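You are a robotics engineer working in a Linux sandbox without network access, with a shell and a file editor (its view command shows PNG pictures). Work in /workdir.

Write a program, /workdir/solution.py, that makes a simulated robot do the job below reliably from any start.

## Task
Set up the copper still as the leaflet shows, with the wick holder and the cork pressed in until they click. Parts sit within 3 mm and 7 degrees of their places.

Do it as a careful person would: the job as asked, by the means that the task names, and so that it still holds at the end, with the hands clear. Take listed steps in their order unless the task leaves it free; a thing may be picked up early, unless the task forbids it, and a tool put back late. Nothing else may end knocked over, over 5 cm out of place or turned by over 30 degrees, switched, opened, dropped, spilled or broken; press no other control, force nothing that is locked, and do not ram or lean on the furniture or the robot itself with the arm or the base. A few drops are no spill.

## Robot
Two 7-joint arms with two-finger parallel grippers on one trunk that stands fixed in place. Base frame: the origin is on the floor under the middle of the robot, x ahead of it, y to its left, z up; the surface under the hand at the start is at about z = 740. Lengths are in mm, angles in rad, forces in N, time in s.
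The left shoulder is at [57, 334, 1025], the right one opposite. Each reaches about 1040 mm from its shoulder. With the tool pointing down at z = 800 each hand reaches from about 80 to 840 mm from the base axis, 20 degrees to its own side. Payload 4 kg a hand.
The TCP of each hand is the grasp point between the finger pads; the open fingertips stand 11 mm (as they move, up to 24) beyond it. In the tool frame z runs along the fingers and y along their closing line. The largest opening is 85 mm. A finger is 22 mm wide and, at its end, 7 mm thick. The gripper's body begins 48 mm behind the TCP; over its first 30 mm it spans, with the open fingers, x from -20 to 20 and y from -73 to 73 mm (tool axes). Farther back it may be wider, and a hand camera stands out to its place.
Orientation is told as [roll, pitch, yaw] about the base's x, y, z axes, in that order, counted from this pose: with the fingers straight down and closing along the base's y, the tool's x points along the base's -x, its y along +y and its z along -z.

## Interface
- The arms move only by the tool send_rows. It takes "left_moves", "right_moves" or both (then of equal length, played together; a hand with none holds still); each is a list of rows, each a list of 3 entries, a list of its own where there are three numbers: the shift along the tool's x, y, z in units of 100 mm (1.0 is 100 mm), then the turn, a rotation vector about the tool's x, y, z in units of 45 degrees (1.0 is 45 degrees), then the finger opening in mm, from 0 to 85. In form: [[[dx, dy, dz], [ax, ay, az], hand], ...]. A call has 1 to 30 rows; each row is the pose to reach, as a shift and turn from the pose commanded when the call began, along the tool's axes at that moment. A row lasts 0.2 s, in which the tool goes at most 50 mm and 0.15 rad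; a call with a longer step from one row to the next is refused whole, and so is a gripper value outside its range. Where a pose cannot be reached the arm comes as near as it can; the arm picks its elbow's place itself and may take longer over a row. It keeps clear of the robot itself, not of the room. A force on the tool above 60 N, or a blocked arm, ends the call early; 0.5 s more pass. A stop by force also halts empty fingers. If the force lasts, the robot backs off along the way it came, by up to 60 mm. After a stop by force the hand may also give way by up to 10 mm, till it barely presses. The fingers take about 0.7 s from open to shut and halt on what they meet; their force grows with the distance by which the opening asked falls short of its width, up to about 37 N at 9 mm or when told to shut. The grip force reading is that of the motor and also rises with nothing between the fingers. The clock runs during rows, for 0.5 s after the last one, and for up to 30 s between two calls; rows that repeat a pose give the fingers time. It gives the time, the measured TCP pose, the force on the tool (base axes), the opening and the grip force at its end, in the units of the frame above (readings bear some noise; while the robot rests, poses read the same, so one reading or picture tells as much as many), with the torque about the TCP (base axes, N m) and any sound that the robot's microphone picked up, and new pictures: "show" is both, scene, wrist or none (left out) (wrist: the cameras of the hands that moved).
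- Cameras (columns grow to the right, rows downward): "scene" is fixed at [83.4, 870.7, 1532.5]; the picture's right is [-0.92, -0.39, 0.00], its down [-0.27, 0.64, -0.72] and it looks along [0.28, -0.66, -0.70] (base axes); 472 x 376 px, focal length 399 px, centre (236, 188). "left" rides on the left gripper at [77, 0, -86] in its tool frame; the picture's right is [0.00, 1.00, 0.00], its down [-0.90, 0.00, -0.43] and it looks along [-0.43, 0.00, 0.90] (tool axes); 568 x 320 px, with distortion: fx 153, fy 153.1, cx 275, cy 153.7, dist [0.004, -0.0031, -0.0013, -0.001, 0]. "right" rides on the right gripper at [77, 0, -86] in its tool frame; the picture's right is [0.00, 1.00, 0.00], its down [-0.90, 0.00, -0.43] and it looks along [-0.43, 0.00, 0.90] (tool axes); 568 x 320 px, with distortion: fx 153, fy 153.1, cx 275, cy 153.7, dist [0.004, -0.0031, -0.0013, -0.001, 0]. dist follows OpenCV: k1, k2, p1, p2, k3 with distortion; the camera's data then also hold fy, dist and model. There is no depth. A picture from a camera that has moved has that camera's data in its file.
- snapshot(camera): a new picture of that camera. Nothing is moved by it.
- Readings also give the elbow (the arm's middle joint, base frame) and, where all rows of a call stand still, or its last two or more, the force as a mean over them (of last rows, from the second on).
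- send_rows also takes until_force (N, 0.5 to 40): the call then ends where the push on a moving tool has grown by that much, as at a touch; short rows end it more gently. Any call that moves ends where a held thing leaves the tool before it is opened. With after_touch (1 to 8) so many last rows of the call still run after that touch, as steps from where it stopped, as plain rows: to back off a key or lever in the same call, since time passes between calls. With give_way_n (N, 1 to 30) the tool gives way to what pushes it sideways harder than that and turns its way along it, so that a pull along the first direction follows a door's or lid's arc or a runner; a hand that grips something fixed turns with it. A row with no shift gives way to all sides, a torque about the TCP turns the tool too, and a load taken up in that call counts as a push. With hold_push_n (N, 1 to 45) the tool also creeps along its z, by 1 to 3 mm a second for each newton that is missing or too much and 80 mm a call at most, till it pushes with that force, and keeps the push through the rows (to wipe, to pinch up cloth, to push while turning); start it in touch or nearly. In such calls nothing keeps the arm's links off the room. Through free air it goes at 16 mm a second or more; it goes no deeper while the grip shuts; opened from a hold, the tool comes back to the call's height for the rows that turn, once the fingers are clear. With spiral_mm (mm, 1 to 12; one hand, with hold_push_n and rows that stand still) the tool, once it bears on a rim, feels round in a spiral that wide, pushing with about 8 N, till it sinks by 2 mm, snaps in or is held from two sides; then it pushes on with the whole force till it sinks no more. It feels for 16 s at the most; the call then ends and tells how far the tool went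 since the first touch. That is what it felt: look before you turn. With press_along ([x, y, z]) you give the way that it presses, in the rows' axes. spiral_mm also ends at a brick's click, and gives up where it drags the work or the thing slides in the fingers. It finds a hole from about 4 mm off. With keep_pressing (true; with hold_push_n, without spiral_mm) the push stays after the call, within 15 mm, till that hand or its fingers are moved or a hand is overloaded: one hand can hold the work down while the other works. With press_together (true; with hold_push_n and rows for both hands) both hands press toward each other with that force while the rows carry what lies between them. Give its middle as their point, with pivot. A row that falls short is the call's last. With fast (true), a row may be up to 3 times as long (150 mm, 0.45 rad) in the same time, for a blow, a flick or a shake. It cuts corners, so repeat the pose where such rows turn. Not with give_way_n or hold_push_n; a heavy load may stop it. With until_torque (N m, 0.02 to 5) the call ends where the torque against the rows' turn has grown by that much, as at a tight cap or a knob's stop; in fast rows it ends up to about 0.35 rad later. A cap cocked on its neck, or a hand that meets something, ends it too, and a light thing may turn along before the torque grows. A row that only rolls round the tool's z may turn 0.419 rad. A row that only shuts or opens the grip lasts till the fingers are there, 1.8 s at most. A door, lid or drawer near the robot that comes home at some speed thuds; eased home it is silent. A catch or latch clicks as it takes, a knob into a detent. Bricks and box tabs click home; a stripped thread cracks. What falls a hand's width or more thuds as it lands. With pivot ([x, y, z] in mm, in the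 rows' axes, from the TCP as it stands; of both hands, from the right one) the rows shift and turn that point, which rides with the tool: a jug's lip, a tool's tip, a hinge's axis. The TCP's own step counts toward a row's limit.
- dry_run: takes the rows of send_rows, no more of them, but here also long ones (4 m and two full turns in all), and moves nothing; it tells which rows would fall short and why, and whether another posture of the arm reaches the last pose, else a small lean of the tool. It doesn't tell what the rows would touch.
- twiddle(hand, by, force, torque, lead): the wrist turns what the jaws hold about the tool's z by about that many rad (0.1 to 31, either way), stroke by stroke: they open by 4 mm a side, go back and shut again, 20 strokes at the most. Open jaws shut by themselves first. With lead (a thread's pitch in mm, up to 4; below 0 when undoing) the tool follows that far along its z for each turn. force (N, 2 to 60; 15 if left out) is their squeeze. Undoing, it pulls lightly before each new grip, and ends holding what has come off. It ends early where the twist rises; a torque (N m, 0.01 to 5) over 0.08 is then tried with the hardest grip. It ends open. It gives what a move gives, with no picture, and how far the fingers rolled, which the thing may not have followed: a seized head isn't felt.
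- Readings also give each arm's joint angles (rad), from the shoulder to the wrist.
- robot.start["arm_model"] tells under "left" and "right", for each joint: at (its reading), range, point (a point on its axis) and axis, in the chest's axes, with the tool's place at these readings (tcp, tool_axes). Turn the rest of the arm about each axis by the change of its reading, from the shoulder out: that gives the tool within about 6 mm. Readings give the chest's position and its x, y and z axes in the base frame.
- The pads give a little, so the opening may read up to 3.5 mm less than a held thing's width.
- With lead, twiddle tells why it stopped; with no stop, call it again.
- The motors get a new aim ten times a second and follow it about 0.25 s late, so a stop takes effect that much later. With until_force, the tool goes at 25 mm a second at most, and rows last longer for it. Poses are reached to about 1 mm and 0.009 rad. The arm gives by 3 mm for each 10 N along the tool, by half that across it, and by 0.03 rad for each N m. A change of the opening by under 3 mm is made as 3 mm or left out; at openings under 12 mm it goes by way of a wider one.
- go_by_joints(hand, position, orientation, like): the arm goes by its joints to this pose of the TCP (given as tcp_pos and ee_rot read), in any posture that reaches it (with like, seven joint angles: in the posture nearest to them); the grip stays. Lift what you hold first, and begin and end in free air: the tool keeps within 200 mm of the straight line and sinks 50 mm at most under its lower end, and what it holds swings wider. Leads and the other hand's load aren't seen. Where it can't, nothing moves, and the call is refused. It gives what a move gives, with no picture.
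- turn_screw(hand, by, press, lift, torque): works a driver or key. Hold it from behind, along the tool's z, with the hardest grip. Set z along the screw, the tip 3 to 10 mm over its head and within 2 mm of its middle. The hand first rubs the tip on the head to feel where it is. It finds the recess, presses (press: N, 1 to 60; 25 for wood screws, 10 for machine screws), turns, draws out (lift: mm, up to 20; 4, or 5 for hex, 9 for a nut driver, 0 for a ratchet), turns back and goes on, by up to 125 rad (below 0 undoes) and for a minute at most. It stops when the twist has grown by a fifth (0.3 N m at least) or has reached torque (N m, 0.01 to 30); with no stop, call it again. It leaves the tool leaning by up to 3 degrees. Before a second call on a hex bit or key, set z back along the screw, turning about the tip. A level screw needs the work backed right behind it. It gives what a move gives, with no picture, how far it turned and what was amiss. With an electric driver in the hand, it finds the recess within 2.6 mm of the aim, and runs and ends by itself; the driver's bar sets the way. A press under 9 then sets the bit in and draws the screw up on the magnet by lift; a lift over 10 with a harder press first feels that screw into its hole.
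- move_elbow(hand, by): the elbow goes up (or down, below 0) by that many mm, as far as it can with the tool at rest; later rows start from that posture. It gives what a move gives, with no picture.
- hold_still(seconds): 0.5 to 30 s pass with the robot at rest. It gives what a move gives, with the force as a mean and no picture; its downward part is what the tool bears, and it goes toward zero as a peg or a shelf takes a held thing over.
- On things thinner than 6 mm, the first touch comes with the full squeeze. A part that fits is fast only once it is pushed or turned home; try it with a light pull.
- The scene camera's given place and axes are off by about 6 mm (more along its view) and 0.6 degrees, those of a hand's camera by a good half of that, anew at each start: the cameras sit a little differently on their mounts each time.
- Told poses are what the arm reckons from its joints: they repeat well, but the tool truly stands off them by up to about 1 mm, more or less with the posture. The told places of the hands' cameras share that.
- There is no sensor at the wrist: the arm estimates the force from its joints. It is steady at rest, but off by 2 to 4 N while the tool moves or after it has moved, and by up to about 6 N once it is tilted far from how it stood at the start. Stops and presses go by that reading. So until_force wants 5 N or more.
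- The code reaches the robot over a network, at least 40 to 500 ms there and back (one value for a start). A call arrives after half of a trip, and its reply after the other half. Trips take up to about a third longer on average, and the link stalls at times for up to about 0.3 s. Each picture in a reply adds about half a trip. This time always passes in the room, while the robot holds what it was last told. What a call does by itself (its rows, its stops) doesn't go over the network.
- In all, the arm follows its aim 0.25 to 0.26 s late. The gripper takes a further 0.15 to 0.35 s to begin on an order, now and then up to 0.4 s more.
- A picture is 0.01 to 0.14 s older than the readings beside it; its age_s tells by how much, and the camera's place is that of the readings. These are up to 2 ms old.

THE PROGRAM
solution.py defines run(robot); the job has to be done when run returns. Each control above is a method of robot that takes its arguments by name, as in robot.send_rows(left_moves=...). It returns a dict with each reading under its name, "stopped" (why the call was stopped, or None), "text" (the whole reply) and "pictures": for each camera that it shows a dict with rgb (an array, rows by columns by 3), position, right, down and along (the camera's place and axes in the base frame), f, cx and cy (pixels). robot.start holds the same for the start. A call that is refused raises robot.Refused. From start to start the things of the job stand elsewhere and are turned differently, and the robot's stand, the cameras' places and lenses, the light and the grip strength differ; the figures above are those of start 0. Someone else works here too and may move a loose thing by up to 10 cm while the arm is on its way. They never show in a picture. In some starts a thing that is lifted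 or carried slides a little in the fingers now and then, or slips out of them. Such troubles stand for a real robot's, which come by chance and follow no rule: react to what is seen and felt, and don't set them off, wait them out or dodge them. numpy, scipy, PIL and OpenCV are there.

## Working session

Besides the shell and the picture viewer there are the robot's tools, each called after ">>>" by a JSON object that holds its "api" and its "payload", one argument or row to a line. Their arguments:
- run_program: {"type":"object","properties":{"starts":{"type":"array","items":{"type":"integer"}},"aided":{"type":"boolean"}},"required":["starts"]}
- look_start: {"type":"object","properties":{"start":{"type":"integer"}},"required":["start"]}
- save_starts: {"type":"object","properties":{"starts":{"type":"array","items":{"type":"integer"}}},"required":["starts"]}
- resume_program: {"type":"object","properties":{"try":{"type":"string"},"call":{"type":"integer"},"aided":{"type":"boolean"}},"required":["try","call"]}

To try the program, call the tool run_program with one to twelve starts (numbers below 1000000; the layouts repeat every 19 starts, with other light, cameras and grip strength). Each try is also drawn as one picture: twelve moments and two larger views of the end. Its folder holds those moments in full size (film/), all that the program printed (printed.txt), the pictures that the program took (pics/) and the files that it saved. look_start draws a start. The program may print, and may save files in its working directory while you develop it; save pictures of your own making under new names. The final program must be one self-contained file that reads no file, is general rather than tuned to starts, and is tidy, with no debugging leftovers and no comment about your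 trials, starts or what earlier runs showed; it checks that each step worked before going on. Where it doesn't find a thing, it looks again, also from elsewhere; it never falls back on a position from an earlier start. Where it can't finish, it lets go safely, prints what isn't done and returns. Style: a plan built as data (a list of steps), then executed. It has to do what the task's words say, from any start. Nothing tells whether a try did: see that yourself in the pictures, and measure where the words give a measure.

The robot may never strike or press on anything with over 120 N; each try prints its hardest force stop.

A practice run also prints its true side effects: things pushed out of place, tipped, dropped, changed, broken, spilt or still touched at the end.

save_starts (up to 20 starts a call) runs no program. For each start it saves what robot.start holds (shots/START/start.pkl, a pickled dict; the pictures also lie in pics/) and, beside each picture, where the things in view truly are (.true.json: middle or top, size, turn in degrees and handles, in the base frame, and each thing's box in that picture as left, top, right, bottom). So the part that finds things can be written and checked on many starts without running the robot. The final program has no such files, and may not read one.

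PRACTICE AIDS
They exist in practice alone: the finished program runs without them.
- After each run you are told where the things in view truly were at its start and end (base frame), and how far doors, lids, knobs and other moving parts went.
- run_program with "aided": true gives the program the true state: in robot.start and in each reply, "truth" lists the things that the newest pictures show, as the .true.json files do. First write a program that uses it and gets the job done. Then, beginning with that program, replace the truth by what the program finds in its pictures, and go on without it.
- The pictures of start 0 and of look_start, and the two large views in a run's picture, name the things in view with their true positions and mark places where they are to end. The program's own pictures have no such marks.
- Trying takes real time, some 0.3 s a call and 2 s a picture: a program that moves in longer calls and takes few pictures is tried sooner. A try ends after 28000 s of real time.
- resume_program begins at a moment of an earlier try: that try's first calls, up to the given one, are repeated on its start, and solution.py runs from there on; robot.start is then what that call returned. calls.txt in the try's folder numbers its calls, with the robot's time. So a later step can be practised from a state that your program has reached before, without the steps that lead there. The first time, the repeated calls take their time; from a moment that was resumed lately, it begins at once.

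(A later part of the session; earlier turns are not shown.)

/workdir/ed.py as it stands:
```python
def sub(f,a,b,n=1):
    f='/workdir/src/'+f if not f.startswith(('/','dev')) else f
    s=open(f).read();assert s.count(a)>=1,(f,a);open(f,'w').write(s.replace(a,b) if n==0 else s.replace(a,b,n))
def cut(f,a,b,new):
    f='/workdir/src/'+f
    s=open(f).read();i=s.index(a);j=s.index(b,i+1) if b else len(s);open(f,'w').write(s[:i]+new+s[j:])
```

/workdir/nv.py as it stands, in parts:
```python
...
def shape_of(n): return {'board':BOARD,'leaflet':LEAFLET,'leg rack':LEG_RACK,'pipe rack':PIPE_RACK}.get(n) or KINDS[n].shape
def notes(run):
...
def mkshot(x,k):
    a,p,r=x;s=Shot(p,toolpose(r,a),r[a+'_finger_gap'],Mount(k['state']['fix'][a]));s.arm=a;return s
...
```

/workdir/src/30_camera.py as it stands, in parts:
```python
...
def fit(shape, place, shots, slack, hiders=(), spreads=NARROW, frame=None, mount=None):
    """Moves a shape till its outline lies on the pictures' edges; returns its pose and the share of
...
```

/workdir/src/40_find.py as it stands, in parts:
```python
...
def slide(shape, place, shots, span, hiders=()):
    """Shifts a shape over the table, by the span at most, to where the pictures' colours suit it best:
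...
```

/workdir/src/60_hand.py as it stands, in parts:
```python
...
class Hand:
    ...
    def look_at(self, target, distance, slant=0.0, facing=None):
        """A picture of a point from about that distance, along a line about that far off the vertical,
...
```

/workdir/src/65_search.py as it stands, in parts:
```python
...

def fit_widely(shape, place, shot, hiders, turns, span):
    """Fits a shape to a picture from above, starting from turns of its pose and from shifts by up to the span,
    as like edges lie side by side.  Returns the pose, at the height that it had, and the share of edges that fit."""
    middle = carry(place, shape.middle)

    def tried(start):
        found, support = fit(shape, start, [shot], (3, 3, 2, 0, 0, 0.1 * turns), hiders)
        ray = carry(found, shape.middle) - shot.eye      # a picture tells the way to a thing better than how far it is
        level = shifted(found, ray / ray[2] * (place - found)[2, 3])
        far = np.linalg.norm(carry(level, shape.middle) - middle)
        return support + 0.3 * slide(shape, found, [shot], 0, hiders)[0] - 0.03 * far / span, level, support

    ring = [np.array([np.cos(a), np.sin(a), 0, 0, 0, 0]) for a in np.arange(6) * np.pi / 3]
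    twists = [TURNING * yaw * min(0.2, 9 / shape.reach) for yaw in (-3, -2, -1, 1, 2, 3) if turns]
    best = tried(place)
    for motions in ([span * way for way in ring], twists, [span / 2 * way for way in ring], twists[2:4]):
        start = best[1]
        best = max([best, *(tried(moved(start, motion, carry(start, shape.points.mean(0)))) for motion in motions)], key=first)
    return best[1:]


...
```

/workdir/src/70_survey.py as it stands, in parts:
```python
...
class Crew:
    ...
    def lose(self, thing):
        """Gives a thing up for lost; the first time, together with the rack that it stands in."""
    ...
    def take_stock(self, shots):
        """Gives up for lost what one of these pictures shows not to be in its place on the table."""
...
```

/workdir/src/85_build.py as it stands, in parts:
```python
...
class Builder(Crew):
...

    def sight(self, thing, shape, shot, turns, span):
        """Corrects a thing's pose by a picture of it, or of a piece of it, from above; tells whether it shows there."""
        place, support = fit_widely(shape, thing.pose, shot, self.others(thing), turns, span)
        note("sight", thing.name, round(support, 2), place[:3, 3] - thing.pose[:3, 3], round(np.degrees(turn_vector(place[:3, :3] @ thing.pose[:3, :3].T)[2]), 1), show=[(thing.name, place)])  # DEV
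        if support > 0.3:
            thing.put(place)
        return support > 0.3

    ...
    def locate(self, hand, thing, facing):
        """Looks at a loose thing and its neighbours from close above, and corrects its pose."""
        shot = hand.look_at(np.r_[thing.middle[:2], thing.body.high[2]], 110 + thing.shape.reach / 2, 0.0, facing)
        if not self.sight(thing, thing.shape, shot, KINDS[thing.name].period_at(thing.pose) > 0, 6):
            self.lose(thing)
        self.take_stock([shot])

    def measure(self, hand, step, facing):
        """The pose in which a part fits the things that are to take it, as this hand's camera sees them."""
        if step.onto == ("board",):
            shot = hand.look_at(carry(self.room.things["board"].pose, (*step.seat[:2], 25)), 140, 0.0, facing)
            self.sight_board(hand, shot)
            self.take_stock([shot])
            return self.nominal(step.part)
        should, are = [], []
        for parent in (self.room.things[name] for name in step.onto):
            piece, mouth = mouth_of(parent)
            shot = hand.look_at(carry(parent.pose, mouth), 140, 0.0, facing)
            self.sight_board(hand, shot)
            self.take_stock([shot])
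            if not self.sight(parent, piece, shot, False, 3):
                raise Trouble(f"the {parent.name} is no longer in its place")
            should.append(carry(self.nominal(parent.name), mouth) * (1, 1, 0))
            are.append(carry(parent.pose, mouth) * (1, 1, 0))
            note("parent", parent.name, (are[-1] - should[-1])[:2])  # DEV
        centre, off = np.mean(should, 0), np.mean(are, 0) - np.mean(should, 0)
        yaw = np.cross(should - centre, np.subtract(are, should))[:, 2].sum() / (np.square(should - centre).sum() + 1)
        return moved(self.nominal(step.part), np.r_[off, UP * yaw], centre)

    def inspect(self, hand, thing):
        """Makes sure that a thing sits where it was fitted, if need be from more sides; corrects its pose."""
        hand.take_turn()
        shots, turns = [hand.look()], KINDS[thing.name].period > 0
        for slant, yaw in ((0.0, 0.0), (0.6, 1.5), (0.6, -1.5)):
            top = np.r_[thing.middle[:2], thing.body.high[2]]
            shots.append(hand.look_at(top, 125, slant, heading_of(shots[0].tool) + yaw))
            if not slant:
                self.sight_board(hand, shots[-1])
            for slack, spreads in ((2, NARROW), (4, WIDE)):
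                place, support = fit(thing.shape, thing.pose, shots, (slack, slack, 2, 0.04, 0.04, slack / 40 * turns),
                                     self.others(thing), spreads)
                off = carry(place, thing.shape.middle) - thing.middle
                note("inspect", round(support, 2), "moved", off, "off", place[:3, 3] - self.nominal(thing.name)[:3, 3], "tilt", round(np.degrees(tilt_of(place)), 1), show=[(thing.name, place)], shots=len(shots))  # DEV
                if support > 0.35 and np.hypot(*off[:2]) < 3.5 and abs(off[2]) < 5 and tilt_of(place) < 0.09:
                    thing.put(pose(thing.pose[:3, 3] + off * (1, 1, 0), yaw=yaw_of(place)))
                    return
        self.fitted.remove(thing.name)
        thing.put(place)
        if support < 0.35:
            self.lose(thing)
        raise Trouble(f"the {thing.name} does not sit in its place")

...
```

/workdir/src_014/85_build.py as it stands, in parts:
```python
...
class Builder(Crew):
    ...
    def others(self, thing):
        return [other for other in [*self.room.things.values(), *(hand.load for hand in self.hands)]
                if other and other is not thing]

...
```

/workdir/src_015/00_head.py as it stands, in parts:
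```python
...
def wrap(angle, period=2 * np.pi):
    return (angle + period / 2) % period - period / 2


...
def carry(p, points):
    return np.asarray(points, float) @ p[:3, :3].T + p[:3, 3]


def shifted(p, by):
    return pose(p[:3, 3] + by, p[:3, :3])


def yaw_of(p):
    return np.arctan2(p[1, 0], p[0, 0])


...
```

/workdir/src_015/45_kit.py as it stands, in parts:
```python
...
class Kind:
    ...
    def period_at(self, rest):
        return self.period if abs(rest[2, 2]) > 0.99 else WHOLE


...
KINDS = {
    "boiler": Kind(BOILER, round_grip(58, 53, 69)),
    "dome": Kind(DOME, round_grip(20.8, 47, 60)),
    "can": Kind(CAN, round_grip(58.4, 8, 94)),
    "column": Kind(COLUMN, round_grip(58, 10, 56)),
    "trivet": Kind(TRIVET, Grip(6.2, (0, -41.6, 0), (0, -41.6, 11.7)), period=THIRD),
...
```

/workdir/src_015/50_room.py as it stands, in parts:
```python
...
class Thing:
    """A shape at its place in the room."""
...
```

```bash
cd /workdir; python3 - <<'EOF'
from ed import *
cut('65_search.py','def fit_widely(','    ring = ','''def fit_widely(shape, place, shots, hiders, turns, span):
    """Fits a shape to pictures, the first from above.  As like edges lie side by side, it also starts from turns
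    and from shifts by up to the span.  Returns the pose, at the height that it had, and the share of edges that fit."""
    middle = carry(place, shape.middle)

    def tried(start):
        found, support = fit(shape, start, shots, (3, 3, 2, 0, 0, 0.1 * turns), hiders)
        ray = carry(found, shape.middle) - shots[0].eye      # a picture tells the way to a thing better than how far it is
        level = shifted(found, ray / ray[2] * (place - found)[2, 3])
        far = np.linalg.norm(carry(level, shape.middle) - middle)
        return support + 0.3 * slide(shape, found, shots, 0, hiders)[0] - 0.06 * far / span, level, support

''')
f='85_build.py'
sub(f,'def sight(self, thing, shape, shot, turns, span):','def sight(self, thing, shape, shots, turns, span):')
sub(f,'by a picture of it, or of a piece of it, from above; tells','by pictures of it or of a piece of it; tells')
sub(f,'thing.pose, shot, self.others(thing), turns, span)','thing.pose, shots, self.others(thing), turns, span)')
sub(f,'show=[(thing.name, place)])  # DEV\n        if support > 0.3','show=[(thing.name, place)], shots=len(shots))  # DEV\n        if support > 0.3')
cut(f,'        shot = hand.look_at(np.r_[thing.middle[:2], thing.body.high[2]], 110','    def measure(','''        top = np.r_[thing.middle[:2], thing.body.high[2]]
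        shots = [hand.look_at(top, 110 + thing.shape.reach / 2, slant, facing) for slant in (0.0, 0.55)]
        if not self.sight(thing, thing.shape, shots, KINDS[thing.name].period_at(thing.pose) > 0, 6):
            self.lose(thing)
        self.take_stock(shots[:1])

''')
sub(f,'self.sight(parent, piece, shot, False, 3)','self.sight(parent, piece, [shot], False, 3)')
EOF
cat > t64.py <<'EOF'
# replay locate on logged pictures (top + hover)
from nv import *
T=[]
for run in sys.argv[1:]:
 for d in sorted(glob.glob(f'runs/{run}_*')+glob.glob(f'runs/{run}')):
  N,log=notes(d[5:]);step=None;new=None
  for n,k,pics in N:
    if k['what']=='STEP': step=k['line'].split(' ',2)[2]
    if k['what']=='sight' and k['show'][0][0]==step: new=(mkshot(pics[-1],k),k['state']['things'][step])
    if k['what']=='hover' and new:
        s,P=new;m=step;h=mkshot(pics[-1],k);oth=[Thing(x,shape_of(x),p) for x,p in k['state']['things'].items() if x!=m];sh=shape_of(m);t=KINDS[m].period_at(P)>0
        p,su=fit(sh,P,[s],(3,3,2,0,0,.1*t),oth);ray=carry(p,sh.middle)-s.eye;p=shifted(p,ray/ray[2]*(P-p)[2,3]);t0=time.time();p2,s2=fit_widely(sh,P,[s,h],oth,t,6);T.append(time.time()-t0)
        dd=carry(p2,sh.middle)-carry(p,sh.middle);dy=np.degrees(wrap(yaw_of(p2)-yaw_of(p)));new=None
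        if np.hypot(*dd[:2])>1.2 or abs(dy)>3 or s2<.45: print(d[9:],n,m,'%.2f>%.2f'%(su,s2),'vs plain',dd[:2].round(1),round(dy),'vs prior',(carry(p2,sh.middle)-carry(P,sh.middle))[:2].round(1))
print(len(T),np.percentile(T,[50,90,100]))
EOF
export OMP_NUM_THREADS=1 OPENBLAS_NUM_THREADS=1; time python3 t64.py 015
```

```text
start1035 240 second leg 0.43>0.65 vs plain [-0.7 -1.6] 0 vs prior [-1.1 -1.6]
start1035 305 tripod 0.52>0.75 vs plain [1.5 2. ] -8 vs prior [1.5 4. ]
start1035 442 coil 0.66>0.60 vs plain [0.5 2.1] 1 vs prior [-0.9  2.2]
start1035 465 coil 0.54>0.58 vs plain [ 0.3 -1.7] 0 vs prior [ 0.2 -2.9]
start1035 492 coil 0.46>0.60 vs plain [4.3 2.5] -1 vs prior [2.5 6.3]
start19 143 wick holder 0.61>0.65 vs plain [1.5 0.7] 0 vs prior [0.4 0.9]
start20 124 wick holder 0.53>0.62 vs plain [1.2 0.6] -1 vs prior [0.8 2.5]
start20 280 tripod 0.42>0.66 vs plain [0.3 1.2] -12 vs prior [1.2 1.2]
start22 131 wick holder 0.57>0.61 vs plain [-1.9 -1.3] 3 vs prior [-2.8 -1.4]
start22 151 wick holder 0.46>0.61 vs plain [-3.1  1.8] -6 vs prior [-3.7  3.1]
start27 251 trivet 0.44>0.42 vs plain [ 0.1 -0.2] 0 vs prior [0.4 0.6]
start34 106 flask 0.64>0.33 vs plain [-0. -0.] 0 vs prior [ 0.6 -0.5]
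start34 174 wick holder 0.52>0.66 vs plain [-2.9  1. ] -5 vs prior [-3.5  2.3]
start34 232 wick holder 0.32>0.50 vs plain [-1.3 -3.9] 2 vs prior [-2.8 -3.4]
97 [0.82 1.06 1.42]
real	1m29.495s
user	1m27.292s
sys	0m0.890s
```

```bash
cd /workdir && ls && wc -l src/*.py && cat mk.sh && cat all24.sh && cat t24.py && cat fake.py
```

```text
__pycache__
all10.sh
all20.sh
all24.sh
cands.pkl
cl.py
dev
e.py
ed.py
fake.py
fixL0.pkl
fixR0.pkl
gfit.py
good_014.py
h.py
hd.py
holds.pkl
kin.py
lay.py
leaf.py
metro.pkl
mk.sh
mt.py
ns.py
nv.py
o1.txt
o2.txt
old
pics
runs
shots
solution.py
src
src_014
src_015
start0
sv.py
t1.py
t10.py
t11.py
t12.py
t13.py
t14.py
t15.py
t16.py
t2.py
t20.py
t21.py
t22.py
t23.py
t24.py
t25.py
t26.py
t27.py
t28.py
t3.py
t30.py
t31.py
t32.py
t33.py
t34.py
t35.py
t36.py
t37.py
t38.py
t39.py
t4.py
t40.py
t41.py
t42.py
t43.py
t5.py
t50.py
t51.py
t52.py
t53.py
t54.py
t55.py
t56.py
t57.py
t58.py
t59.py
t6.py
t60.py
t61.py
t62.py
t63.py
t64.py
t7.py
t8.py
t9.py
tr.py
tri.py
v
vol.pkl
vt.py
    82 src/00_head.py
   154 src/10_shape.py
    87 src/20_models.py
    34 src/25_gripper.py
   181 src/30_camera.py
   251 src/40_find.py
    87 src/45_kit.py
    95 src/50_room.py
   381 src/60_hand.py
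   112 src/65_search.py
   177 src/70_survey.py
   221 src/75_grasp.py
    35 src/80_plan.py
   335 src/85_build.py
  2232 total
#!/bin/bash
cd /workdir; cat src/*.py dev/rec.py "$@" > solution.py; python3 -m py_compile solution.py
export OMP_NUM_THREADS=1 OPENBLAS_NUM_THREADS=1; (timeout 560 python3 t24.py 0 1 2 3 4 5 6 7 8 > o1.txt 2>&1 &  timeout 560 python3 t24.py 9 10 11 12 13 14 15 16 17 18 > o2.txt 2>&1; wait); cat o1.txt o2.txt
# dry run of motion on the fake robot (no vision)
from t20 import *
import vt,fake,t20
G=Builder.carry_out.__globals__
G['fit']=lambda shape,place,*a,**k:(place,.7);G['home_in']=lambda kind,place,*a,**k:(.7,place);G['slip_of']=lambda *a:None;G['gone_from']=lambda *a:False
G['Shot']=lambda pic,tool,gap,mount,h:type('S',(),{'tool':tool})
def nt(*a,**k):
    if a[0]=='STEP': nt.s=a[1]
    if a[0]=='TROUBLE': import traceback;e=a[1];print('  ',nt.s,*a[1:],[(x.name,x.lineno) for x in traceback.extract_tb(e.__traceback__)][2:] if isinstance(e,Exception) else '');nt.n+=1
    if nt.n>2: raise KeyError
G['note']=nt
def prep(k):
    f,c=setup(k);c.__class__=Builder;nt.n=0
    f.r['left_force']=f.r['right_force']=[0,0,0];f.r['stopped']=None;f.r['left_torque']=f.r['right_torque']=[0,0,0]
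    for h in c.hands: h.settle_elbow(h.home)
    def pick(thing,plan): f.width=plan.hold.width;Builder.pick(c,thing,plan)
    def lower(hand,tool,depth,enough): hand.feel_to(tool,5,9);c.link.clicks+=len(c.fitted)%2;return 0
    def press(hand,thing): Builder.press(c,hand,thing);c.link.clicks+=1
    c.pick=pick;c.lower=lower;c.press=press
    return f,c
for k in map(int,sys.argv[1:]):
    f,c=prep(k);t=time.time()
    try:
        for st in PLAN: c.carry_out(st)
        c.withdraw()
    except (Trouble,KeyError) as e: print('  ',st.part,'FAILED',[h.aim[:3,3].round() for h in c.hands])
    print(k,f.n,'calls',round(f.t),'sim s',round(time.time()-t),'cpu',flush=True)
from vt import *
class Fake:
    class Refused(Exception): pass
    def __init__(f,k):
        s=f.start=pickle.load(open(f'/workdir/shots/{k%19}/start.pkl','rb'));f.r=dict(s);f.n=0;f.t=0
        f.ch={n:Chain(s['arm_model'][n],np.array(s['chest position'])) for n in('left','right')};f.q={n:f.ch[n].rest.copy() for n in f.ch};f.aim={n:f.ch[n].tool for n in f.ch}
    def set(f,n,P,g=None):
        f.aim[n]=P;f.r=dict(f.r);f.r.update({n+'_tcp_pos':P[:3,3].tolist(),n+'_ee_rot':Rotation.from_matrix(P[:3,:3]@tool_axes(0)).as_euler('xyz').tolist(),n+'_joint angles':f.q[n].tolist()})
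        if g is not None: f.r[n+'_finger_gap']=g
    def send_rows(f,**k):
        f.n+=1
        for n in f.ch:
            if n+'_moves' not in k: continue
            A=L=f.aim[n];assert len(k[n+'_moves'])<=30;f.t+=.8+.2*len(k[n+'_moves'])
            for d,a,g in k[n+'_moves']:
                P=A@pose(np.array(d)*100,turn(np.array(a)*np.pi/4));q=f.ch[n].step(f.q[n],P)
                D=inverse(L)@P;assert np.linalg.norm(D[:3,3])<=50 and np.linalg.norm(turn_vector(D[:3,:3]))<=.15,D;L=P
                if f.ch[n].leeway(q)<0: print('LEEWAY',n,P[:3,3].round(),q)
                if q is not None: f.q[n]=q
            f.set(n,P,g if g or not hasattr(f,"width") else f.width)
        return dict(f.r)
    def go_by_joints(f,hand,position,orientation,like):
        f.n+=1;f.t+=2;f.q[hand]=np.array(like);f.set(hand,pose(position,Rotation.from_euler('xyz',orientation).as_matrix()@tool_axes(0)));return dict(f.r)
    def snapshot(f,camera): f.n+=1;f.t+=.5;return {'pictures':f.start['pictures'],'text':''}
```

```bash
cd /workdir && cat src/85_build.py
```

```text
# ---------------------------------------------------------------- handling the parts

def mouth_of(thing):
    """The piece of a thing that takes the next part, and the middle of its top in the thing's frame."""
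    piece = PIPE_HEAD if thing.shape is PIPE else thing.shape
    return piece, np.r_[piece.lathes[0].origin[:2], piece.points[:, 2].max()]


class Builder(Crew):
    """Carries out the steps of the plan."""

    def __init__(self, robot):
        super().__init__(robot)
        self.plan = None      # the newest transfer
        self.relayed = set()      # the parts that have been set down on their way

    def nominal(self, name):
        return self.room.things["board"].pose @ pose(next(step.seat for step in PLAN if step.part == name))

    # -- looking closely

    def sight(self, thing, shape, shots, turns, span):
        """Corrects a thing's pose by pictures of it or of a piece of it; tells whether it shows there."""
        place, support = fit_widely(shape, thing.pose, shots, self.others(thing), turns, span)
        note("sight", thing.name, round(support, 2), place[:3, 3] - thing.pose[:3, 3], round(np.degrees(turn_vector(place[:3, :3] @ thing.pose[:3, :3].T)[2]), 1), show=[(thing.name, place)], shots=len(shots))  # DEV
        if support > 0.3:
            thing.put(place)
        return support > 0.3

    def sight_board(self, hand, shot):
        board = self.room.things["board"]
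        place, support = max((fit(BOARD, board.pose, [shot], (slack, slack, 2, 0, 0, slack / 300), self.others(board), spreads)
                              for slack, spreads in ((3, NARROW), (8, (9, *WIDE)))),
                             key=itemgetter(1))
        note("sight", "board", round(support, 2), place[:3, 3] - board.pose[:3, 3], round(np.degrees(wrap(yaw_of(place) - yaw_of(board.pose))), 1), show=[("board", place)])  # DEV
        if support < 0.3:
            self.find_board(hand)
            raise Trouble("the board has been moved")
        self.move_board(shifted(place, UP * (board.pose - place)[2, 3]))

    def locate(self, hand, thing, facing):
        """Looks at a loose thing and its neighbours from close above, and corrects its pose."""
        top = np.r_[thing.middle[:2], thing.body.high[2]]
        shots = [hand.look_at(top, 110 + thing.shape.reach / 2, slant, facing) for slant in (0.0, 0.55)]
        if not self.sight(thing, thing.shape, shots, KINDS[thing.name].period_at(thing.pose) > 0, 6):
            self.lose(thing)
        self.take_stock(shots[:1])

    def measure(self, hand, step, facing):
        """The pose in which a part fits the things that are to take it, as this hand's camera sees them."""
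        if step.onto == ("board",):
            shot = hand.look_at(carry(self.room.things["board"].pose, (*step.seat[:2], 25)), 140, 0.0, facing)
            self.sight_board(hand, shot)
            self.take_stock([shot])
            return self.nominal(step.part)
        should, are = [], []
        for parent in (self.room.things[name] for name in step.onto):
            piece, mouth = mouth_of(parent)
            shot = hand.look_at(carry(parent.pose, mouth), 140, 0.0, facing)
            self.sight_board(hand, shot)
            self.take_stock([shot])
            if not self.sight(parent, piece, [shot], False, 3):
                raise Trouble(f"the {parent.name} is no longer in its place")
            should.append(carry(self.nominal(parent.name), mouth) * (1, 1, 0))
            are.append(carry(parent.pose, mouth) * (1, 1, 0))
            note("parent", parent.name, (are[-1] - should[-1])[:2])  # DEV
        centre, off = np.mean(should, 0), np.mean(are, 0) - np.mean(should, 0)
        yaw = np.cross(should - centre, np.subtract(are, should))[:, 2].sum() / (np.square(should - centre).sum() + 1)
        return moved(self.nominal(step.part), np.r_[off, UP * yaw], centre)

    def inspect(self, hand, thing):
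        """Makes sure that a thing sits where it was fitted, if need be from more sides; corrects its pose."""
        hand.take_turn()
        shots, turns = [hand.look()], KINDS[thing.name].period > 0
        for slant, yaw in ((0.0, 0.0), (0.6, 1.5), (0.6, -1.5)):
            top = np.r_[thing.middle[:2], thing.body.high[2]]
            shots.append(hand.look_at(top, 125, slant, heading_of(shots[0].tool) + yaw))
            if not slant:
                self.sight_board(hand, shots[-1])
            for slack, spreads in ((2, NARROW), (4, WIDE)):
                place, support = fit(thing.shape, thing.pose, shots, (slack, slack, 2, 0.04, 0.04, slack / 40 * turns),
                                     self.others(thing), spreads)
                off = carry(place, thing.shape.middle) - thing.middle
                note("inspect", round(support, 2), "moved", off, "off", place[:3, 3] - self.nominal(thing.name)[:3, 3], "tilt", round(np.degrees(tilt_of(place)), 1), show=[(thing.name, place)], shots=len(shots))  # DEV
                if support > 0.35 and np.hypot(*off[:2]) < 3.5 and abs(off[2]) < 5 and tilt_of(place) < 0.09:
                    thing.put(pose(thing.pose[:3, 3] + off * (1, 1, 0), yaw=yaw_of(place)))
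                    return
        self.fitted.remove(thing.name)
        thing.put(place)
        if support < 0.35:
            self.lose(thing)
        raise Trouble(f"the {thing.name} does not sit in its place")

    # -- taking

    def choose(self, thing, step):
        """The next transfer that brings a thing toward its seat, and whether it gets there with it.
        What is to be pressed home is stood up first, so that the fingers can take it from above."""
        rise, here = step.depth + 28, Site(self.room, thing, thing.pose)
        if step.clicks and tilt_of(thing.pose) > 0.1:
            there, direct = None, plan_standing_up(self.hands, thing, here, 12)
        else:
            there = Site(self.room, thing, self.nominal(step.part), rise)
            direct = plan_transfer(self.hands, here, there, 12)
        awkward = not direct or direct.start.cost > 2 and thing.name not in self.relayed
        rough = awkward and plan_relay(self.hands, thing, here, there, direct.cost + 1 if direct else 18) or direct
        if not rough:
            raise Trouble(f"there is no way to take the {thing.name}")
        hand, final = rough.hand, bool(there) and rough is direct
        if final:
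            there = Site(self.room, thing, self.measure(hand, step, heading_of(rough.end.place @ rough.hold.tool)), rise)
        else:
            there = Site(self.room, thing, rough.end.place)
        self.locate(hand, thing, heading_of(rough.start.place @ rough.hold.tool))
        plan = plan_transfer([hand], Site(self.room, thing, thing.pose), there, 16)
        if not plan:
            raise Trouble(f"the {thing.name} lies otherwise than it seemed")
        note("plan", "" if final else "relay", plan.hand.name, np.array([plan.hold.cost, plan.start.cost, plan.end.cost]), "tilts", np.degrees([np.pi - tilt_of(b.place @ plan.hold.tool) for b in (plan.start, plan.end)]).round(), "w", plan.hold.width, plan.start.opening, plan.end.opening)  # DEV
        return plan, final

    def pick(self, thing, plan):
        hand, hold, place = plan.hand, plan.hold, plan.start.place
        tool, hand.opening = place @ hold.tool, plan.start.opening
        hand.travel(hand.clear_above(tool, 20))
        seen, support = fit(thing.shape, place, [hand.look()], 3 * ON_TABLE, self.others(thing))
        note("hover", round(support, 2), (seen[:3, 3] - place[:3, 3]) @ tool[:3, :3], show=[(thing.name, seen)])  # DEV
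        if support < 0.2 or np.linalg.norm(seen[:3, 3] - place[:3, 3]) > 4:
            self.lose(thing)
            raise Trouble(f"the {thing.name} has been moved")
        if hand.feel_to(tool, 5, 9) > 2.5:
            hand.rise()
            self.lose(thing)
            raise Trouble(f"the fingers met something on their way to the {thing.name}")
        e0 = (hand.pose[:3, 3] - tool[:3, 3]) @ tool[:3, :3]  # DEV
        hand.grip(0)
        note("grip", e0, (hand.pose[:3, 3] - tool[:3, 3]) @ tool[:3, :3], "gap", round(hand.gap - hold.width, 1), hand.reading("force"))  # DEV
        if not -4.5 < hand.gap - hold.width < 3:
            hand.grip(plan.start.opening)
            hand.rise()
            self.lose(thing)
            raise Trouble(f"the fingers did not get the {thing.name}")
        planned, seen = inverse(hold.tool), inverse(hand.pose) @ shifted(place, (seen - place)[:3, 3] / 2)
        miss = np.r_[carry(seen, hold.pivot) - carry(planned, hold.pivot), turn_vector(seen[:3, :3] @ planned[:3, :3].T)]
        hand.hold = moved(planned, miss * (1, 0, 1, 0, 1, 0), carry(planned, hold.pivot))      # the pads align the rest
        hand.load = self.room.things.pop(thing.name)
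        self.unracked.add(thing.name)
        self.plan = plan
        note("gripped")  # DEV
        hand.rise()
        self.follow_slip(hand, hand.look())

    def follow_slip(self, hand, shot):
        """Corrects how the load sits in the fingers if a picture shows that it has slid; tells whether it has."""
        thing, plan = hand.load, self.plan
        pull = shot.tool[:3, :3] @ -(plan.start.place @ plan.hold.tool)[2, :3]
        place = slip_of(shot, thing.shape, thing.pose, plan.hold.pivot, pull)
        note("hold", "slid" if place is not None else "", "gap", round(hand.gap - plan.hold.width, 1), show=[(thing.name, thing.pose if place is None else place)])  # DEV
        if place is not None:
            thing.put(place)
            hand.hold = inverse(shot.tool) @ place
        return place is not None

    # -- setting down

    def bring_over(self, hand, place, height):
        """Holds the load above a place, by a height at least; returns the tool's pose for that place."""
        thing = hand.load
        for _ in range(3):
            hand.travel(hand.clear_above(place @ inverse(hand.hold), height))
            shot = hand.look()
            if not self.follow_slip(hand, shot):
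                break
        frame = pose(carry(thing.pose, self.plan.hold.pivot), shot.tool[:3, :3])
        seen = fit(thing.shape, thing.pose, [shot], (0.2, 1, 0.2, 0.005, 0.005, 0.005), (), (2, 1.5, 1, 1), frame)[0]
        aside = carry(inverse(frame) @ seen, self.plan.hold.pivot)[1]
        note("aside", round(aside, 1))  # DEV
        hand.hold = shifted(hand.hold, (0, aside, 0))
        return place @ inverse(hand.hold)

    def lower(self, hand, tool, depth, enough):
        """Lowers the load into what takes it by a depth, till the tool is near enough to its pose.
        Where the load meets a rim, it feels round for the way in.  Returns how far above the pose it ends."""
        hand.feel_to(shifted(tool, UP * (depth + 3)), 5, 9)
        left = hand.feel_to(shifted(tool, -UP * 5), 1.3, 6) - 5
        note("insert", "err", (hand.pose[:3, 3] - tool[:3, 3])[:2], "left", round(left, 1), hand.reading("force"), hand.reading("torque") * 100, hand.link.readings["stopped"] is not None)  # DEV
        for remedy, above in ((partial(hand.push, 8), enough), (hand.wiggle, enough),
                              (partial(hand.push, 8, spiral_mm=4), max(enough, 0.4 * depth))):
            if depth and left > above:
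                t0 = hand.link.readings["t"]  # DEV
                remedy()
                left = hand.pose[2, 3] - tool[2, 3]
                note("wiggle" if remedy == hand.wiggle else "spiral" if remedy.keywords else "push", hand.pose[:3, 3] - tool[:3, 3], hand.reading("force"), round(hand.link.readings["t"] - t0), said(hand.link.readings))  # DEV
        return left

    def let_go(self, hand, place, opening):
        thing, hand.load = hand.load, None
        thing.put(place)
        self.room.add(thing)
        hand.grip(opening)
        hand.rise()

    def set_down(self, hand, place, opening):
        """Leaves the load at a place on the table or in a rack."""
        depth = 10 * (carry(place, hand.load.shape.points)[:, 2].min() > TABLE + 5)
        self.lower(hand, self.bring_over(hand, place, 15), depth, 2.5)
        self.let_go(hand, place, opening)

    def put_back(self, hand):
        """Leaves the load where it was taken or, if that can't be, on an open spot."""
        thing, start = hand.load, self.plan.start
        places = [start.place] if carry(start.place, thing.shape.points)[:, 2].min() < TABLE + 25 else []
        for way, spot, yaw in itertools.product((start.place, thing.pose), free_spots(self.room, thing), range(6)):
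            place = pose(rotation=turn(UP * yaw) @ way[:3, :3])
            points = carry(place, thing.shape.points)
            places.append(shifted(place, np.r_[spot - points.mean(0)[:2], TABLE - points[:, 2].min()]))
        for place in places:
            tool = place @ inverse(hand.hold)
            if hand.has_room(tool, start.opening) and hand.route(hand.clear_above(tool, 15), 10):
                note("TROUBLE", "put back", places.index(place) if 0 else "")  # DEV
                self.set_down(hand, place, start.opening)
                return
        raise Trouble(f"there is no place for the {thing.name}")

    # -- fitting

    def insert(self, hand, step, berth):
        """Brings the load into its seat and, if it is one that clicks, tries to press it home at once."""
        thing, tool = hand.load, self.bring_over(hand, berth.place, step.depth + 4)
        if not hand.has_room(shifted(tool, UP * 2 * step.clicks), berth.opening):
            raise Trouble(f"the {step.part} has slid too far in the fingers")
        enough = 5.0 if step.clicks else min(2.5, 0.6 * step.depth)
        if not -3.5 < self.lower(hand, tool, step.depth, enough) < enough:
            raise Trouble(f"the {step.part} does not go in")
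        if step.clicks:
            hand.push(22)
            note("push20", hand.pose[:3, 3] - tool[:3, 3], hand.reading("force"), said(hand.link.readings))  # DEV
        self.fitted.append(thing.name)
        self.let_go(hand, berth.place, berth.opening)

    def press(self, hand, thing):
        """Pushes a part home with the shut fingertips."""
        top = carry(thing.pose, mouth_of(thing)[1]) + UP * fingertip(0)
        hand.opening = 0
        tools = [pose(top, tool_axes(heading_of(hand.aim) + yaw, lean))
                 for lean in (0, 0.2, -0.2, 0.4, -0.4) for yaw in np.array([0, 1, -1, 2, -2, 3, -3, 4, -4, 6]) * np.pi / 6]
        tool = next((tool for tool in tools if hand.ease(hand.chain.posture(shifted(tool, UP * 25))) > LEEWAY + 0.1), None)
        if tool is None:
            raise Trouble(f"the {thing.name} is out of reach")
        hand.travel(hand.clear_above(tool, 15))
        left = hand.feel_to(shifted(tool, -UP * 8), 2, 7) - 8
        before = said(hand.link.readings)  # DEV
        hand.push(40)
        note("press", round(left, 1), round(hand.pose[2, 3] - tool[2, 3], 1), hand.reading("force"), before, said(hand.link.readings))  # DEV
        hand.rise()
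        hand.opening = 30

    def fetch(self, step):
        """Brings a part into its seat, or else to where it can be taken better."""
        thing = self.room.things[step.part]
        plan, final = self.choose(thing, step)
        self.pick(thing, plan)
        if final:
            self.insert(plan.hand, step, plan.end)
        else:
            self.relayed.add(thing.name)
            self.set_down(plan.hand, plan.end.place, plan.end.opening)

    def confirm(self, step, clicks):
        """Makes sure that a part sits in its seat, and presses it home if it should have clicked and has not."""
        hand, thing = self.plan.hand, self.room.things[step.part]
        self.inspect(hand, thing)
        if step.clicks and self.link.clicks == clicks:
            self.press(hand, thing)
            self.inspect(hand, thing)
            if self.link.clicks == clicks:
                self.fitted.remove(thing.name)
                raise Trouble(f"the {step.part} does not click")

    def set_right(self):
        """After a mishap: frees the hands, and finds what has gone astray."""
        for hand in self.hands:
            if not hand.is_parked and (hand.adrift or hand.clearance(hand.aim, hand.boxes()) < ROOMY):
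                hand.rise()
            if hand.load:
                self.put_back(hand)
        if self.room.missing:
            self.seek()

    def carry_out(self, step):
        note("STEP", step.part)  # DEV
        trouble, clicks = Trouble(f"the {step.part} does not get to its place"), self.link.clicks
        for hand in self.hands:
            hand.failures = 0
        for _ in range(ATTEMPTS):
            try:
                self.set_right()
                if step.part not in self.room.things:
                    self.room.missing[self.rack_of(step.part)], self.room.floor = None, TABLE + TALLEST
                    self.seek()
                if step.part not in self.room.things:
                    trouble = Trouble(f"the {step.part} is not to be found")
                    break
                if step.part not in self.fitted:
                    self.fetch(step)
                if step.part in self.fitted:
                    return self.confirm(step, clicks)
            except Trouble as reason:
                trouble = reason
                for hand in self.hands:
                    hand.failures += not hand.is_parked
                note("TROUBLE", reason)  # DEV
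        raise trouble

    def withdraw(self):
        """Puts down what a hand still holds and takes both away from the table."""
        for hand in sorted(self.hands, key=lambda hand: hand.is_parked):
            if self.room and not hand.is_parked:
                for action in (hand.rise, lambda: hand.load and self.put_back(hand), hand.park):
                    with contextlib.suppress(Trouble):
                        action()


def run(robot):
    builder = Builder(robot)
    try:
        builder.survey()
        for step in PLAN:
            builder.carry_out(step)
        print("The still is set up.")
    except Trouble as reason:
        print(f"Given up, as {reason}. Not fitted:", ", ".join(step.part for step in PLAN if step.part not in builder.fitted))
    finally:
        builder.withdraw()
```

```bash
cd /workdir && cat src/00_head.py src/45_kit.py src/50_room.py src/80_plan.py
```

```text
"""Sets up the copper still as its leaflet shows.

Lengths are in mm and angles in rad.  A pose is a 4 x 4 matrix.  The file goes
from shapes, over seeing and moving, to the plan (PLAN) and its execution (run).
"""
import contextlib
import itertools
from dataclasses import dataclass, field, replace
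from functools import cached_property, lru_cache, partial
from operator import itemgetter

import cv2
import numpy as np
from scipy.spatial import cKDTree
from scipy.spatial.transform import Rotation

TABLE = 740.0
UP = np.array([0.0, 0.0, 1.0])
first = itemgetter(0)


# ---------------------------------------------------------------- poses

def unit(v):
    v = np.asarray(v, float)
    return v / np.maximum(np.linalg.norm(v, axis=-1, keepdims=True), 1e-12)


def wrap(angle, period=2 * np.pi):
    return (angle + period / 2) % period - period / 2


def turn(vector):
    return cv2.Rodrigues(np.asarray(vector, float))[0]


def turn_vector(rotation):
    return Rotation.from_matrix(rotation).as_rotvec()


def pose(position=(0, 0, 0), rotation=None, yaw=0.0):
    result = np.eye(4)
    result[:3, :3] = turn(UP * yaw) if rotation is None else rotation
    result[:3, 3] = position
    return result


def inverse(p):
    return pose(-p[:3, :3].T @ p[:3, 3], p[:3, :3].T)


def carry(p, points):
    return np.asarray(points, float) @ p[:3, :3].T + p[:3, 3]


def shifted(p, by):
    return pose(p[:3, 3] + by, p[:3, :3])


def yaw_of(p):
    return np.arctan2(p[1, 0], p[0, 0])


def heading_of(tool):
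    """The yaw of a tool, as tool_axes takes it."""
    return np.arctan2(-tool[0, 1], tool[1, 1])


def tilt_of(p):
    return np.arccos(np.clip(p[2, 2], -1, 1))


def across(axis):
    """Two unit vectors at right angles to the axis and to each other."""
    one = unit(np.cross([0, 1, 0] if abs(axis[1]) < 0.9 else [1, 0, 0], axis))
    return one, np.cross(axis, one)


def tool_axes(yaw, lean=0.0):
    """The tool's axes; with a lean above 0 the fingers point along the yaw."""
    return turn(UP * yaw) @ turn([0, -lean, 0]) @ np.diag([-1.0, 1.0, -1.0])



# ---------------------------------------------------------------- the parts

def rests_of(shape):
    """The poses in which a shape can rest on a flat top, the upright one first."""
    points, middle = shape.points, shape.points.mean(0)
    if len(shape.lathes) == 1 or shape is COIL:
        ways = [np.array([np.sin(a), 0, -np.cos(a)]) for a in np.radians(np.arange(0, 181, 2))]
        points = np.c_[np.hypot(*points[:, :2].T), 0 * points[:, 1], points[:, 2]]
        points, middle = np.vstack([points, points * (-1, 1, 1)]), middle * UP
        heights = ((points - middle) @ np.transpose(ways)).max(0)
        padded = np.r_[heights[1], heights, heights[-2]]
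        downs = [way for way, a, b, c in zip(ways, padded, padded[1:], padded[2:]) if a > b <= c]
    else:
        downs = [-UP, UP]
    rests = []
    for down in downs:
        rotation = turn([0, np.arctan2(down[0], -down[2]), 0])
        rests.append(pose(-UP * (points @ rotation.T)[:, 2].min(), rotation))
    return rests


@dataclass(frozen=True)
class Grip:
    """A line on a part along which the pads can take it, and its width there.  The fingers come along
    the part's -z and close along its y, or else along these axes turned by a rotation vector.
    leans: they may also come at a slant about the line that they close along."""
    width: float
    start: tuple
    end: tuple
    turned: tuple = (0, 0, 0)
    leans: bool = True


def round_grip(width, low, high):
    return Grip(width, (0, 0, low), (0, 0, high))


def flat_grip(low, high, inner, outer):
    """On two faces that are square to the part's axis."""
    return Grip(high - low, (0, -inner, (low + high) / 2), (0, -outer, (low + high) / 2), (np.pi / 2, 0, 0), False)


class Kind:
    """A sort of part.  period: the turn about its own axis after which it looks the same (0 for any)."""

    def __init__(self, shape, *grips, period=0.0, topples=False):
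        self.shape, self.grips, self.period, self.rests = shape, grips, period, rests_of(shape)
        self.usual = [rest for rest in self.rests if tilt_of(rest) < (1.7 if topples else 0.1)]

    def period_at(self, rest):
        return self.period if abs(rest[2, 2]) > 0.99 else WHOLE


THIRD, WHOLE = 2 * np.pi / 3, 2 * np.pi
LEGS = ["first leg", "second leg", "third leg"]
RACKS = {"leg rack": (LEG_RACK, {name: (x, 0, 14) for name, x in zip(LEGS, (-47, 0, 47))}),
         "pipe rack": (PIPE_RACK, {"pipe": (0, 0, 21)})}
KINDS = {
    "boiler": Kind(BOILER, round_grip(58, 53, 69)),
    "dome": Kind(DOME, round_grip(20.8, 47, 60)),
    "can": Kind(CAN, round_grip(58.4, 8, 94)),
    "column": Kind(COLUMN, round_grip(58, 10, 56)),
    "trivet": Kind(TRIVET, Grip(6.2, (0, -41.6, 0), (0, -41.6, 11.7)), period=THIRD),
    "tripod": Kind(TRIPOD, Grip(56.4, (0, 0, 81), (0, 0, 92), (0, 0, np.pi / 2)), period=THIRD),
    "basket": Kind(BASKET, round_grip(12, 25, 46)),
    "flask": Kind(FLASK, round_grip(34, 0, 32), round_grip(18, 42, 50)),
    "lid": Kind(LID, round_grip(27.6, 8.5, 19.5)),
    "lamp": Kind(LAMP, round_grip(44, 0, 13), round_grip(20.4, 19, 27)),
    "sieve": Kind(SIEVE, round_grip(12, 4, 17)),
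    "coil": Kind(COIL, round_grip(17.8, 94, 126), round_grip(42, 40, 85), topples=True),
    "funnel": Kind(FUNNEL, round_grip(34, 24, 33), topples=True),
    "thermometer": Kind(THERMOMETER, round_grip(29.4, 22, 32), flat_grip(22, 32, 3, 14.7), topples=True),
    "wick holder": Kind(WICK, round_grip(18, 8, 18), flat_grip(0, 25, -3.9, 3.9), topples=True),
    "cork": Kind(CORK, round_grip(18.8, 9, 22), flat_grip(0, 22, -5.2, 5.2), topples=True)}
LOOSE = list(KINDS)
KINDS.update(dict.fromkeys(LEGS, Kind(LEG, round_grip(14.8, 12, 52))),
             pipe=Kind(PIPE, *[Grip(10, (-24, 0, 46.4), (0, 0, 48.2), (roll, 0, 0)) for roll in (0, -0.3, 0.3)],
                       period=WHOLE))


def racked(name, gone=()):
    """A rack with the parts that stand in it, taken as one thing."""
    rack, parts = RACKS[name]
    return Kind(joined((rack, (0, 0, 0)), *[(KINDS[part].shape, at) for part, at in parts.items() if part not in gone]),
                period=WHOLE)


# ---------------------------------------------------------------- the room

FAR = 30.0           # clearances are not told apart beyond this
TALLEST = 100.0      # no part stands higher on the table


class Trouble(Exception):
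    """A step did not go as it should."""


class Obstacle:
    """Points to keep away from, by a margin more than from others."""

    def __init__(self, points, margin=0.0):
        self.points, self.margin = np.asarray(points, np.float32), margin
        self.low, self.high = self.points.min(0) - margin, self.points.max(0) + margin

    def near(self, low, high):
        return (self.low < high + FAR).all() and (self.high > low - FAR).all()


class Thing:
    """A shape at its place in the room."""

    def __init__(self, name, shape, place, margin=0.0):
        self.name, self.shape, self.margin = name, shape, margin
        self.put(place)

    def put(self, place):
        self.pose, self.middle = place, carry(place, self.shape.middle)
        self.body = Obstacle(carry(place, self.shape.points), self.margin)


def box_clearance(boxes, points):
    """The least distance from boxes to points, below 0 where a point is inside one."""
    points = points[((points > boxes[:, 0].min(0) - FAR) & (points < boxes[:, 1].max(0) + FAR)).all(1)]
    if not len(points):
        return FAR
    outside = [np.abs(points[:, k, None] - boxes[:, :, k].mean(1)) - np.ptp(boxes[:, :, k], axis=1) / 2
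               for k in range(3)]
    return np.maximum(np.maximum(outside[0], outside[1]), outside[2]).min()


class Room:
    """The table, the walls to its right and behind it, and the things on it that are not in a hand."""

    def __init__(self, table):
        self.table, self.things = table, {}
        self.missing = {}             # the things that are to be looked for, and where they were last
        self.floor = TABLE + 280      # all that has not been found yet is taken to be lower than this
        sides = [(a + b) / 2 for a, b in zip(table, np.roll(table, 1, axis=0))]
        outward = unit(sides - table.mean(0))
        self.walls = [(outward[i], outward[i] @ sides[i]) for i in (outward[:, 1].argmin(), outward[:, 0].argmax())]

    def add(self, thing):
        self.things[thing.name] = thing
        self.missing.pop(thing.name, None)

    def lose(self, thing):
        self.things.pop(thing.name, None)
        self.missing[thing.name], self.floor = thing.middle, TABLE + TALLEST

    def bodies(self, skip=()):
        return [thing.body for thing in self.things.values() if thing not in skip]

    def wall_clearance(self, points):
        sill = np.where(points[:, 2] > TABLE + 230, 28, 8)
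        return min((offset - points[:, :2] @ normal - sill).min() for normal, offset in self.walls)

    def clearance(self, tool, boxes, obstacles, floor):
        """How far boxes that ride with the tool stay from the walls and these obstacles, and thrice
        how far from the floor's height."""
        points = carry(tool, corners(boxes).reshape(-1, 3))
        low, high, back = points.min(0), points.max(0), inverse(tool).astype(np.float32)
        least = min(FAR, 3 * (low[2] - floor), self.wall_clearance(points))
        for obstacle in obstacles:
            if least > 0 and obstacle.near(low, high):
                local = obstacle.points @ back[:3, :3].T + back[:3, 3]
                grown = np.float32(boxes + [[-obstacle.margin], [obstacle.margin]])
                least = min(least, box_clearance(grown, local))
        return least

    def arm_clearance(self, spine, obstacles, radius=52.0):
        """The same for an arm that runs through these points."""
        least = min(FAR, self.wall_clearance(spine) - radius)
        for start, end in zip(spine, spine[1:]):
            low, high, along = np.minimum(start, end) - radius, np.maximum(start, end) + radius, end - start
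            for obstacle in obstacles:
                if obstacle.near(low, high):
                    offsets = obstacle.points - start
                    offsets -= np.outer(np.clip(offsets @ along / (along @ along), 0, 1), along)
                    least = min(least, np.sqrt((offsets ** 2).sum(1).min()) - radius - obstacle.margin)
        return least


# ---------------------------------------------------------------- the plan

@dataclass(frozen=True)
class Step:
    """A part, the things that take it, where its origin ends on the board, and how deep it goes into them."""
    part: str
    onto: tuple
    seat: tuple
    depth: float
    clicks: bool = False


ATTEMPTS = 12      # at each step

PLAN = [
    Step("lamp", ("board",), (BOILER_X, 0, 18), 3.5),
    Step("flask", ("board",), (COOLER_X, 0, 18), 3.5),
    Step("wick holder", ("lamp",), (BOILER_X, 0, 37), 8, clicks=True),
    Step("funnel", ("flask",), (COOLER_X, 0, 56), 12),
    *[Step(leg, ("board",), tuple(socket), 12) for leg, socket in zip(LEGS, thirds(52, BOILER_X, 20))],
    Step("trivet", ("board",), (BOILER_X, 0, 72), 12),
    Step("tripod", ("board",), (COOLER_X, 0, 18), 8),
    Step("boiler", ("trivet",), (BOILER_X, 0, 76), 8),
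    Step("can", ("tripod",), (COOLER_X, 0, 102), 8),
    Step("sieve", ("boiler",), (BOILER_X, 0, 131), 14),
    Step("coil", ("can",), (COOLER_X, 0, 92), 20),
    Step("column", ("boiler",), (BOILER_X, 0, 135), 10),
    Step("lid", ("coil",), (COOLER_X, 0, 190), 28),
    Step("basket", ("column",), (BOILER_X, 0, 153), 38),
    Step("dome", ("column",), (BOILER_X, 0, 181), 10),
    Step("pipe", ("dome", "coil"), (5, 0, 209), 10),
    Step("cork", ("pipe",), (BOILER_X, 0, 258), 9, clicks=True),
    Step("thermometer", ("cork",), (BOILER_X, 0, 258), 22)]
```

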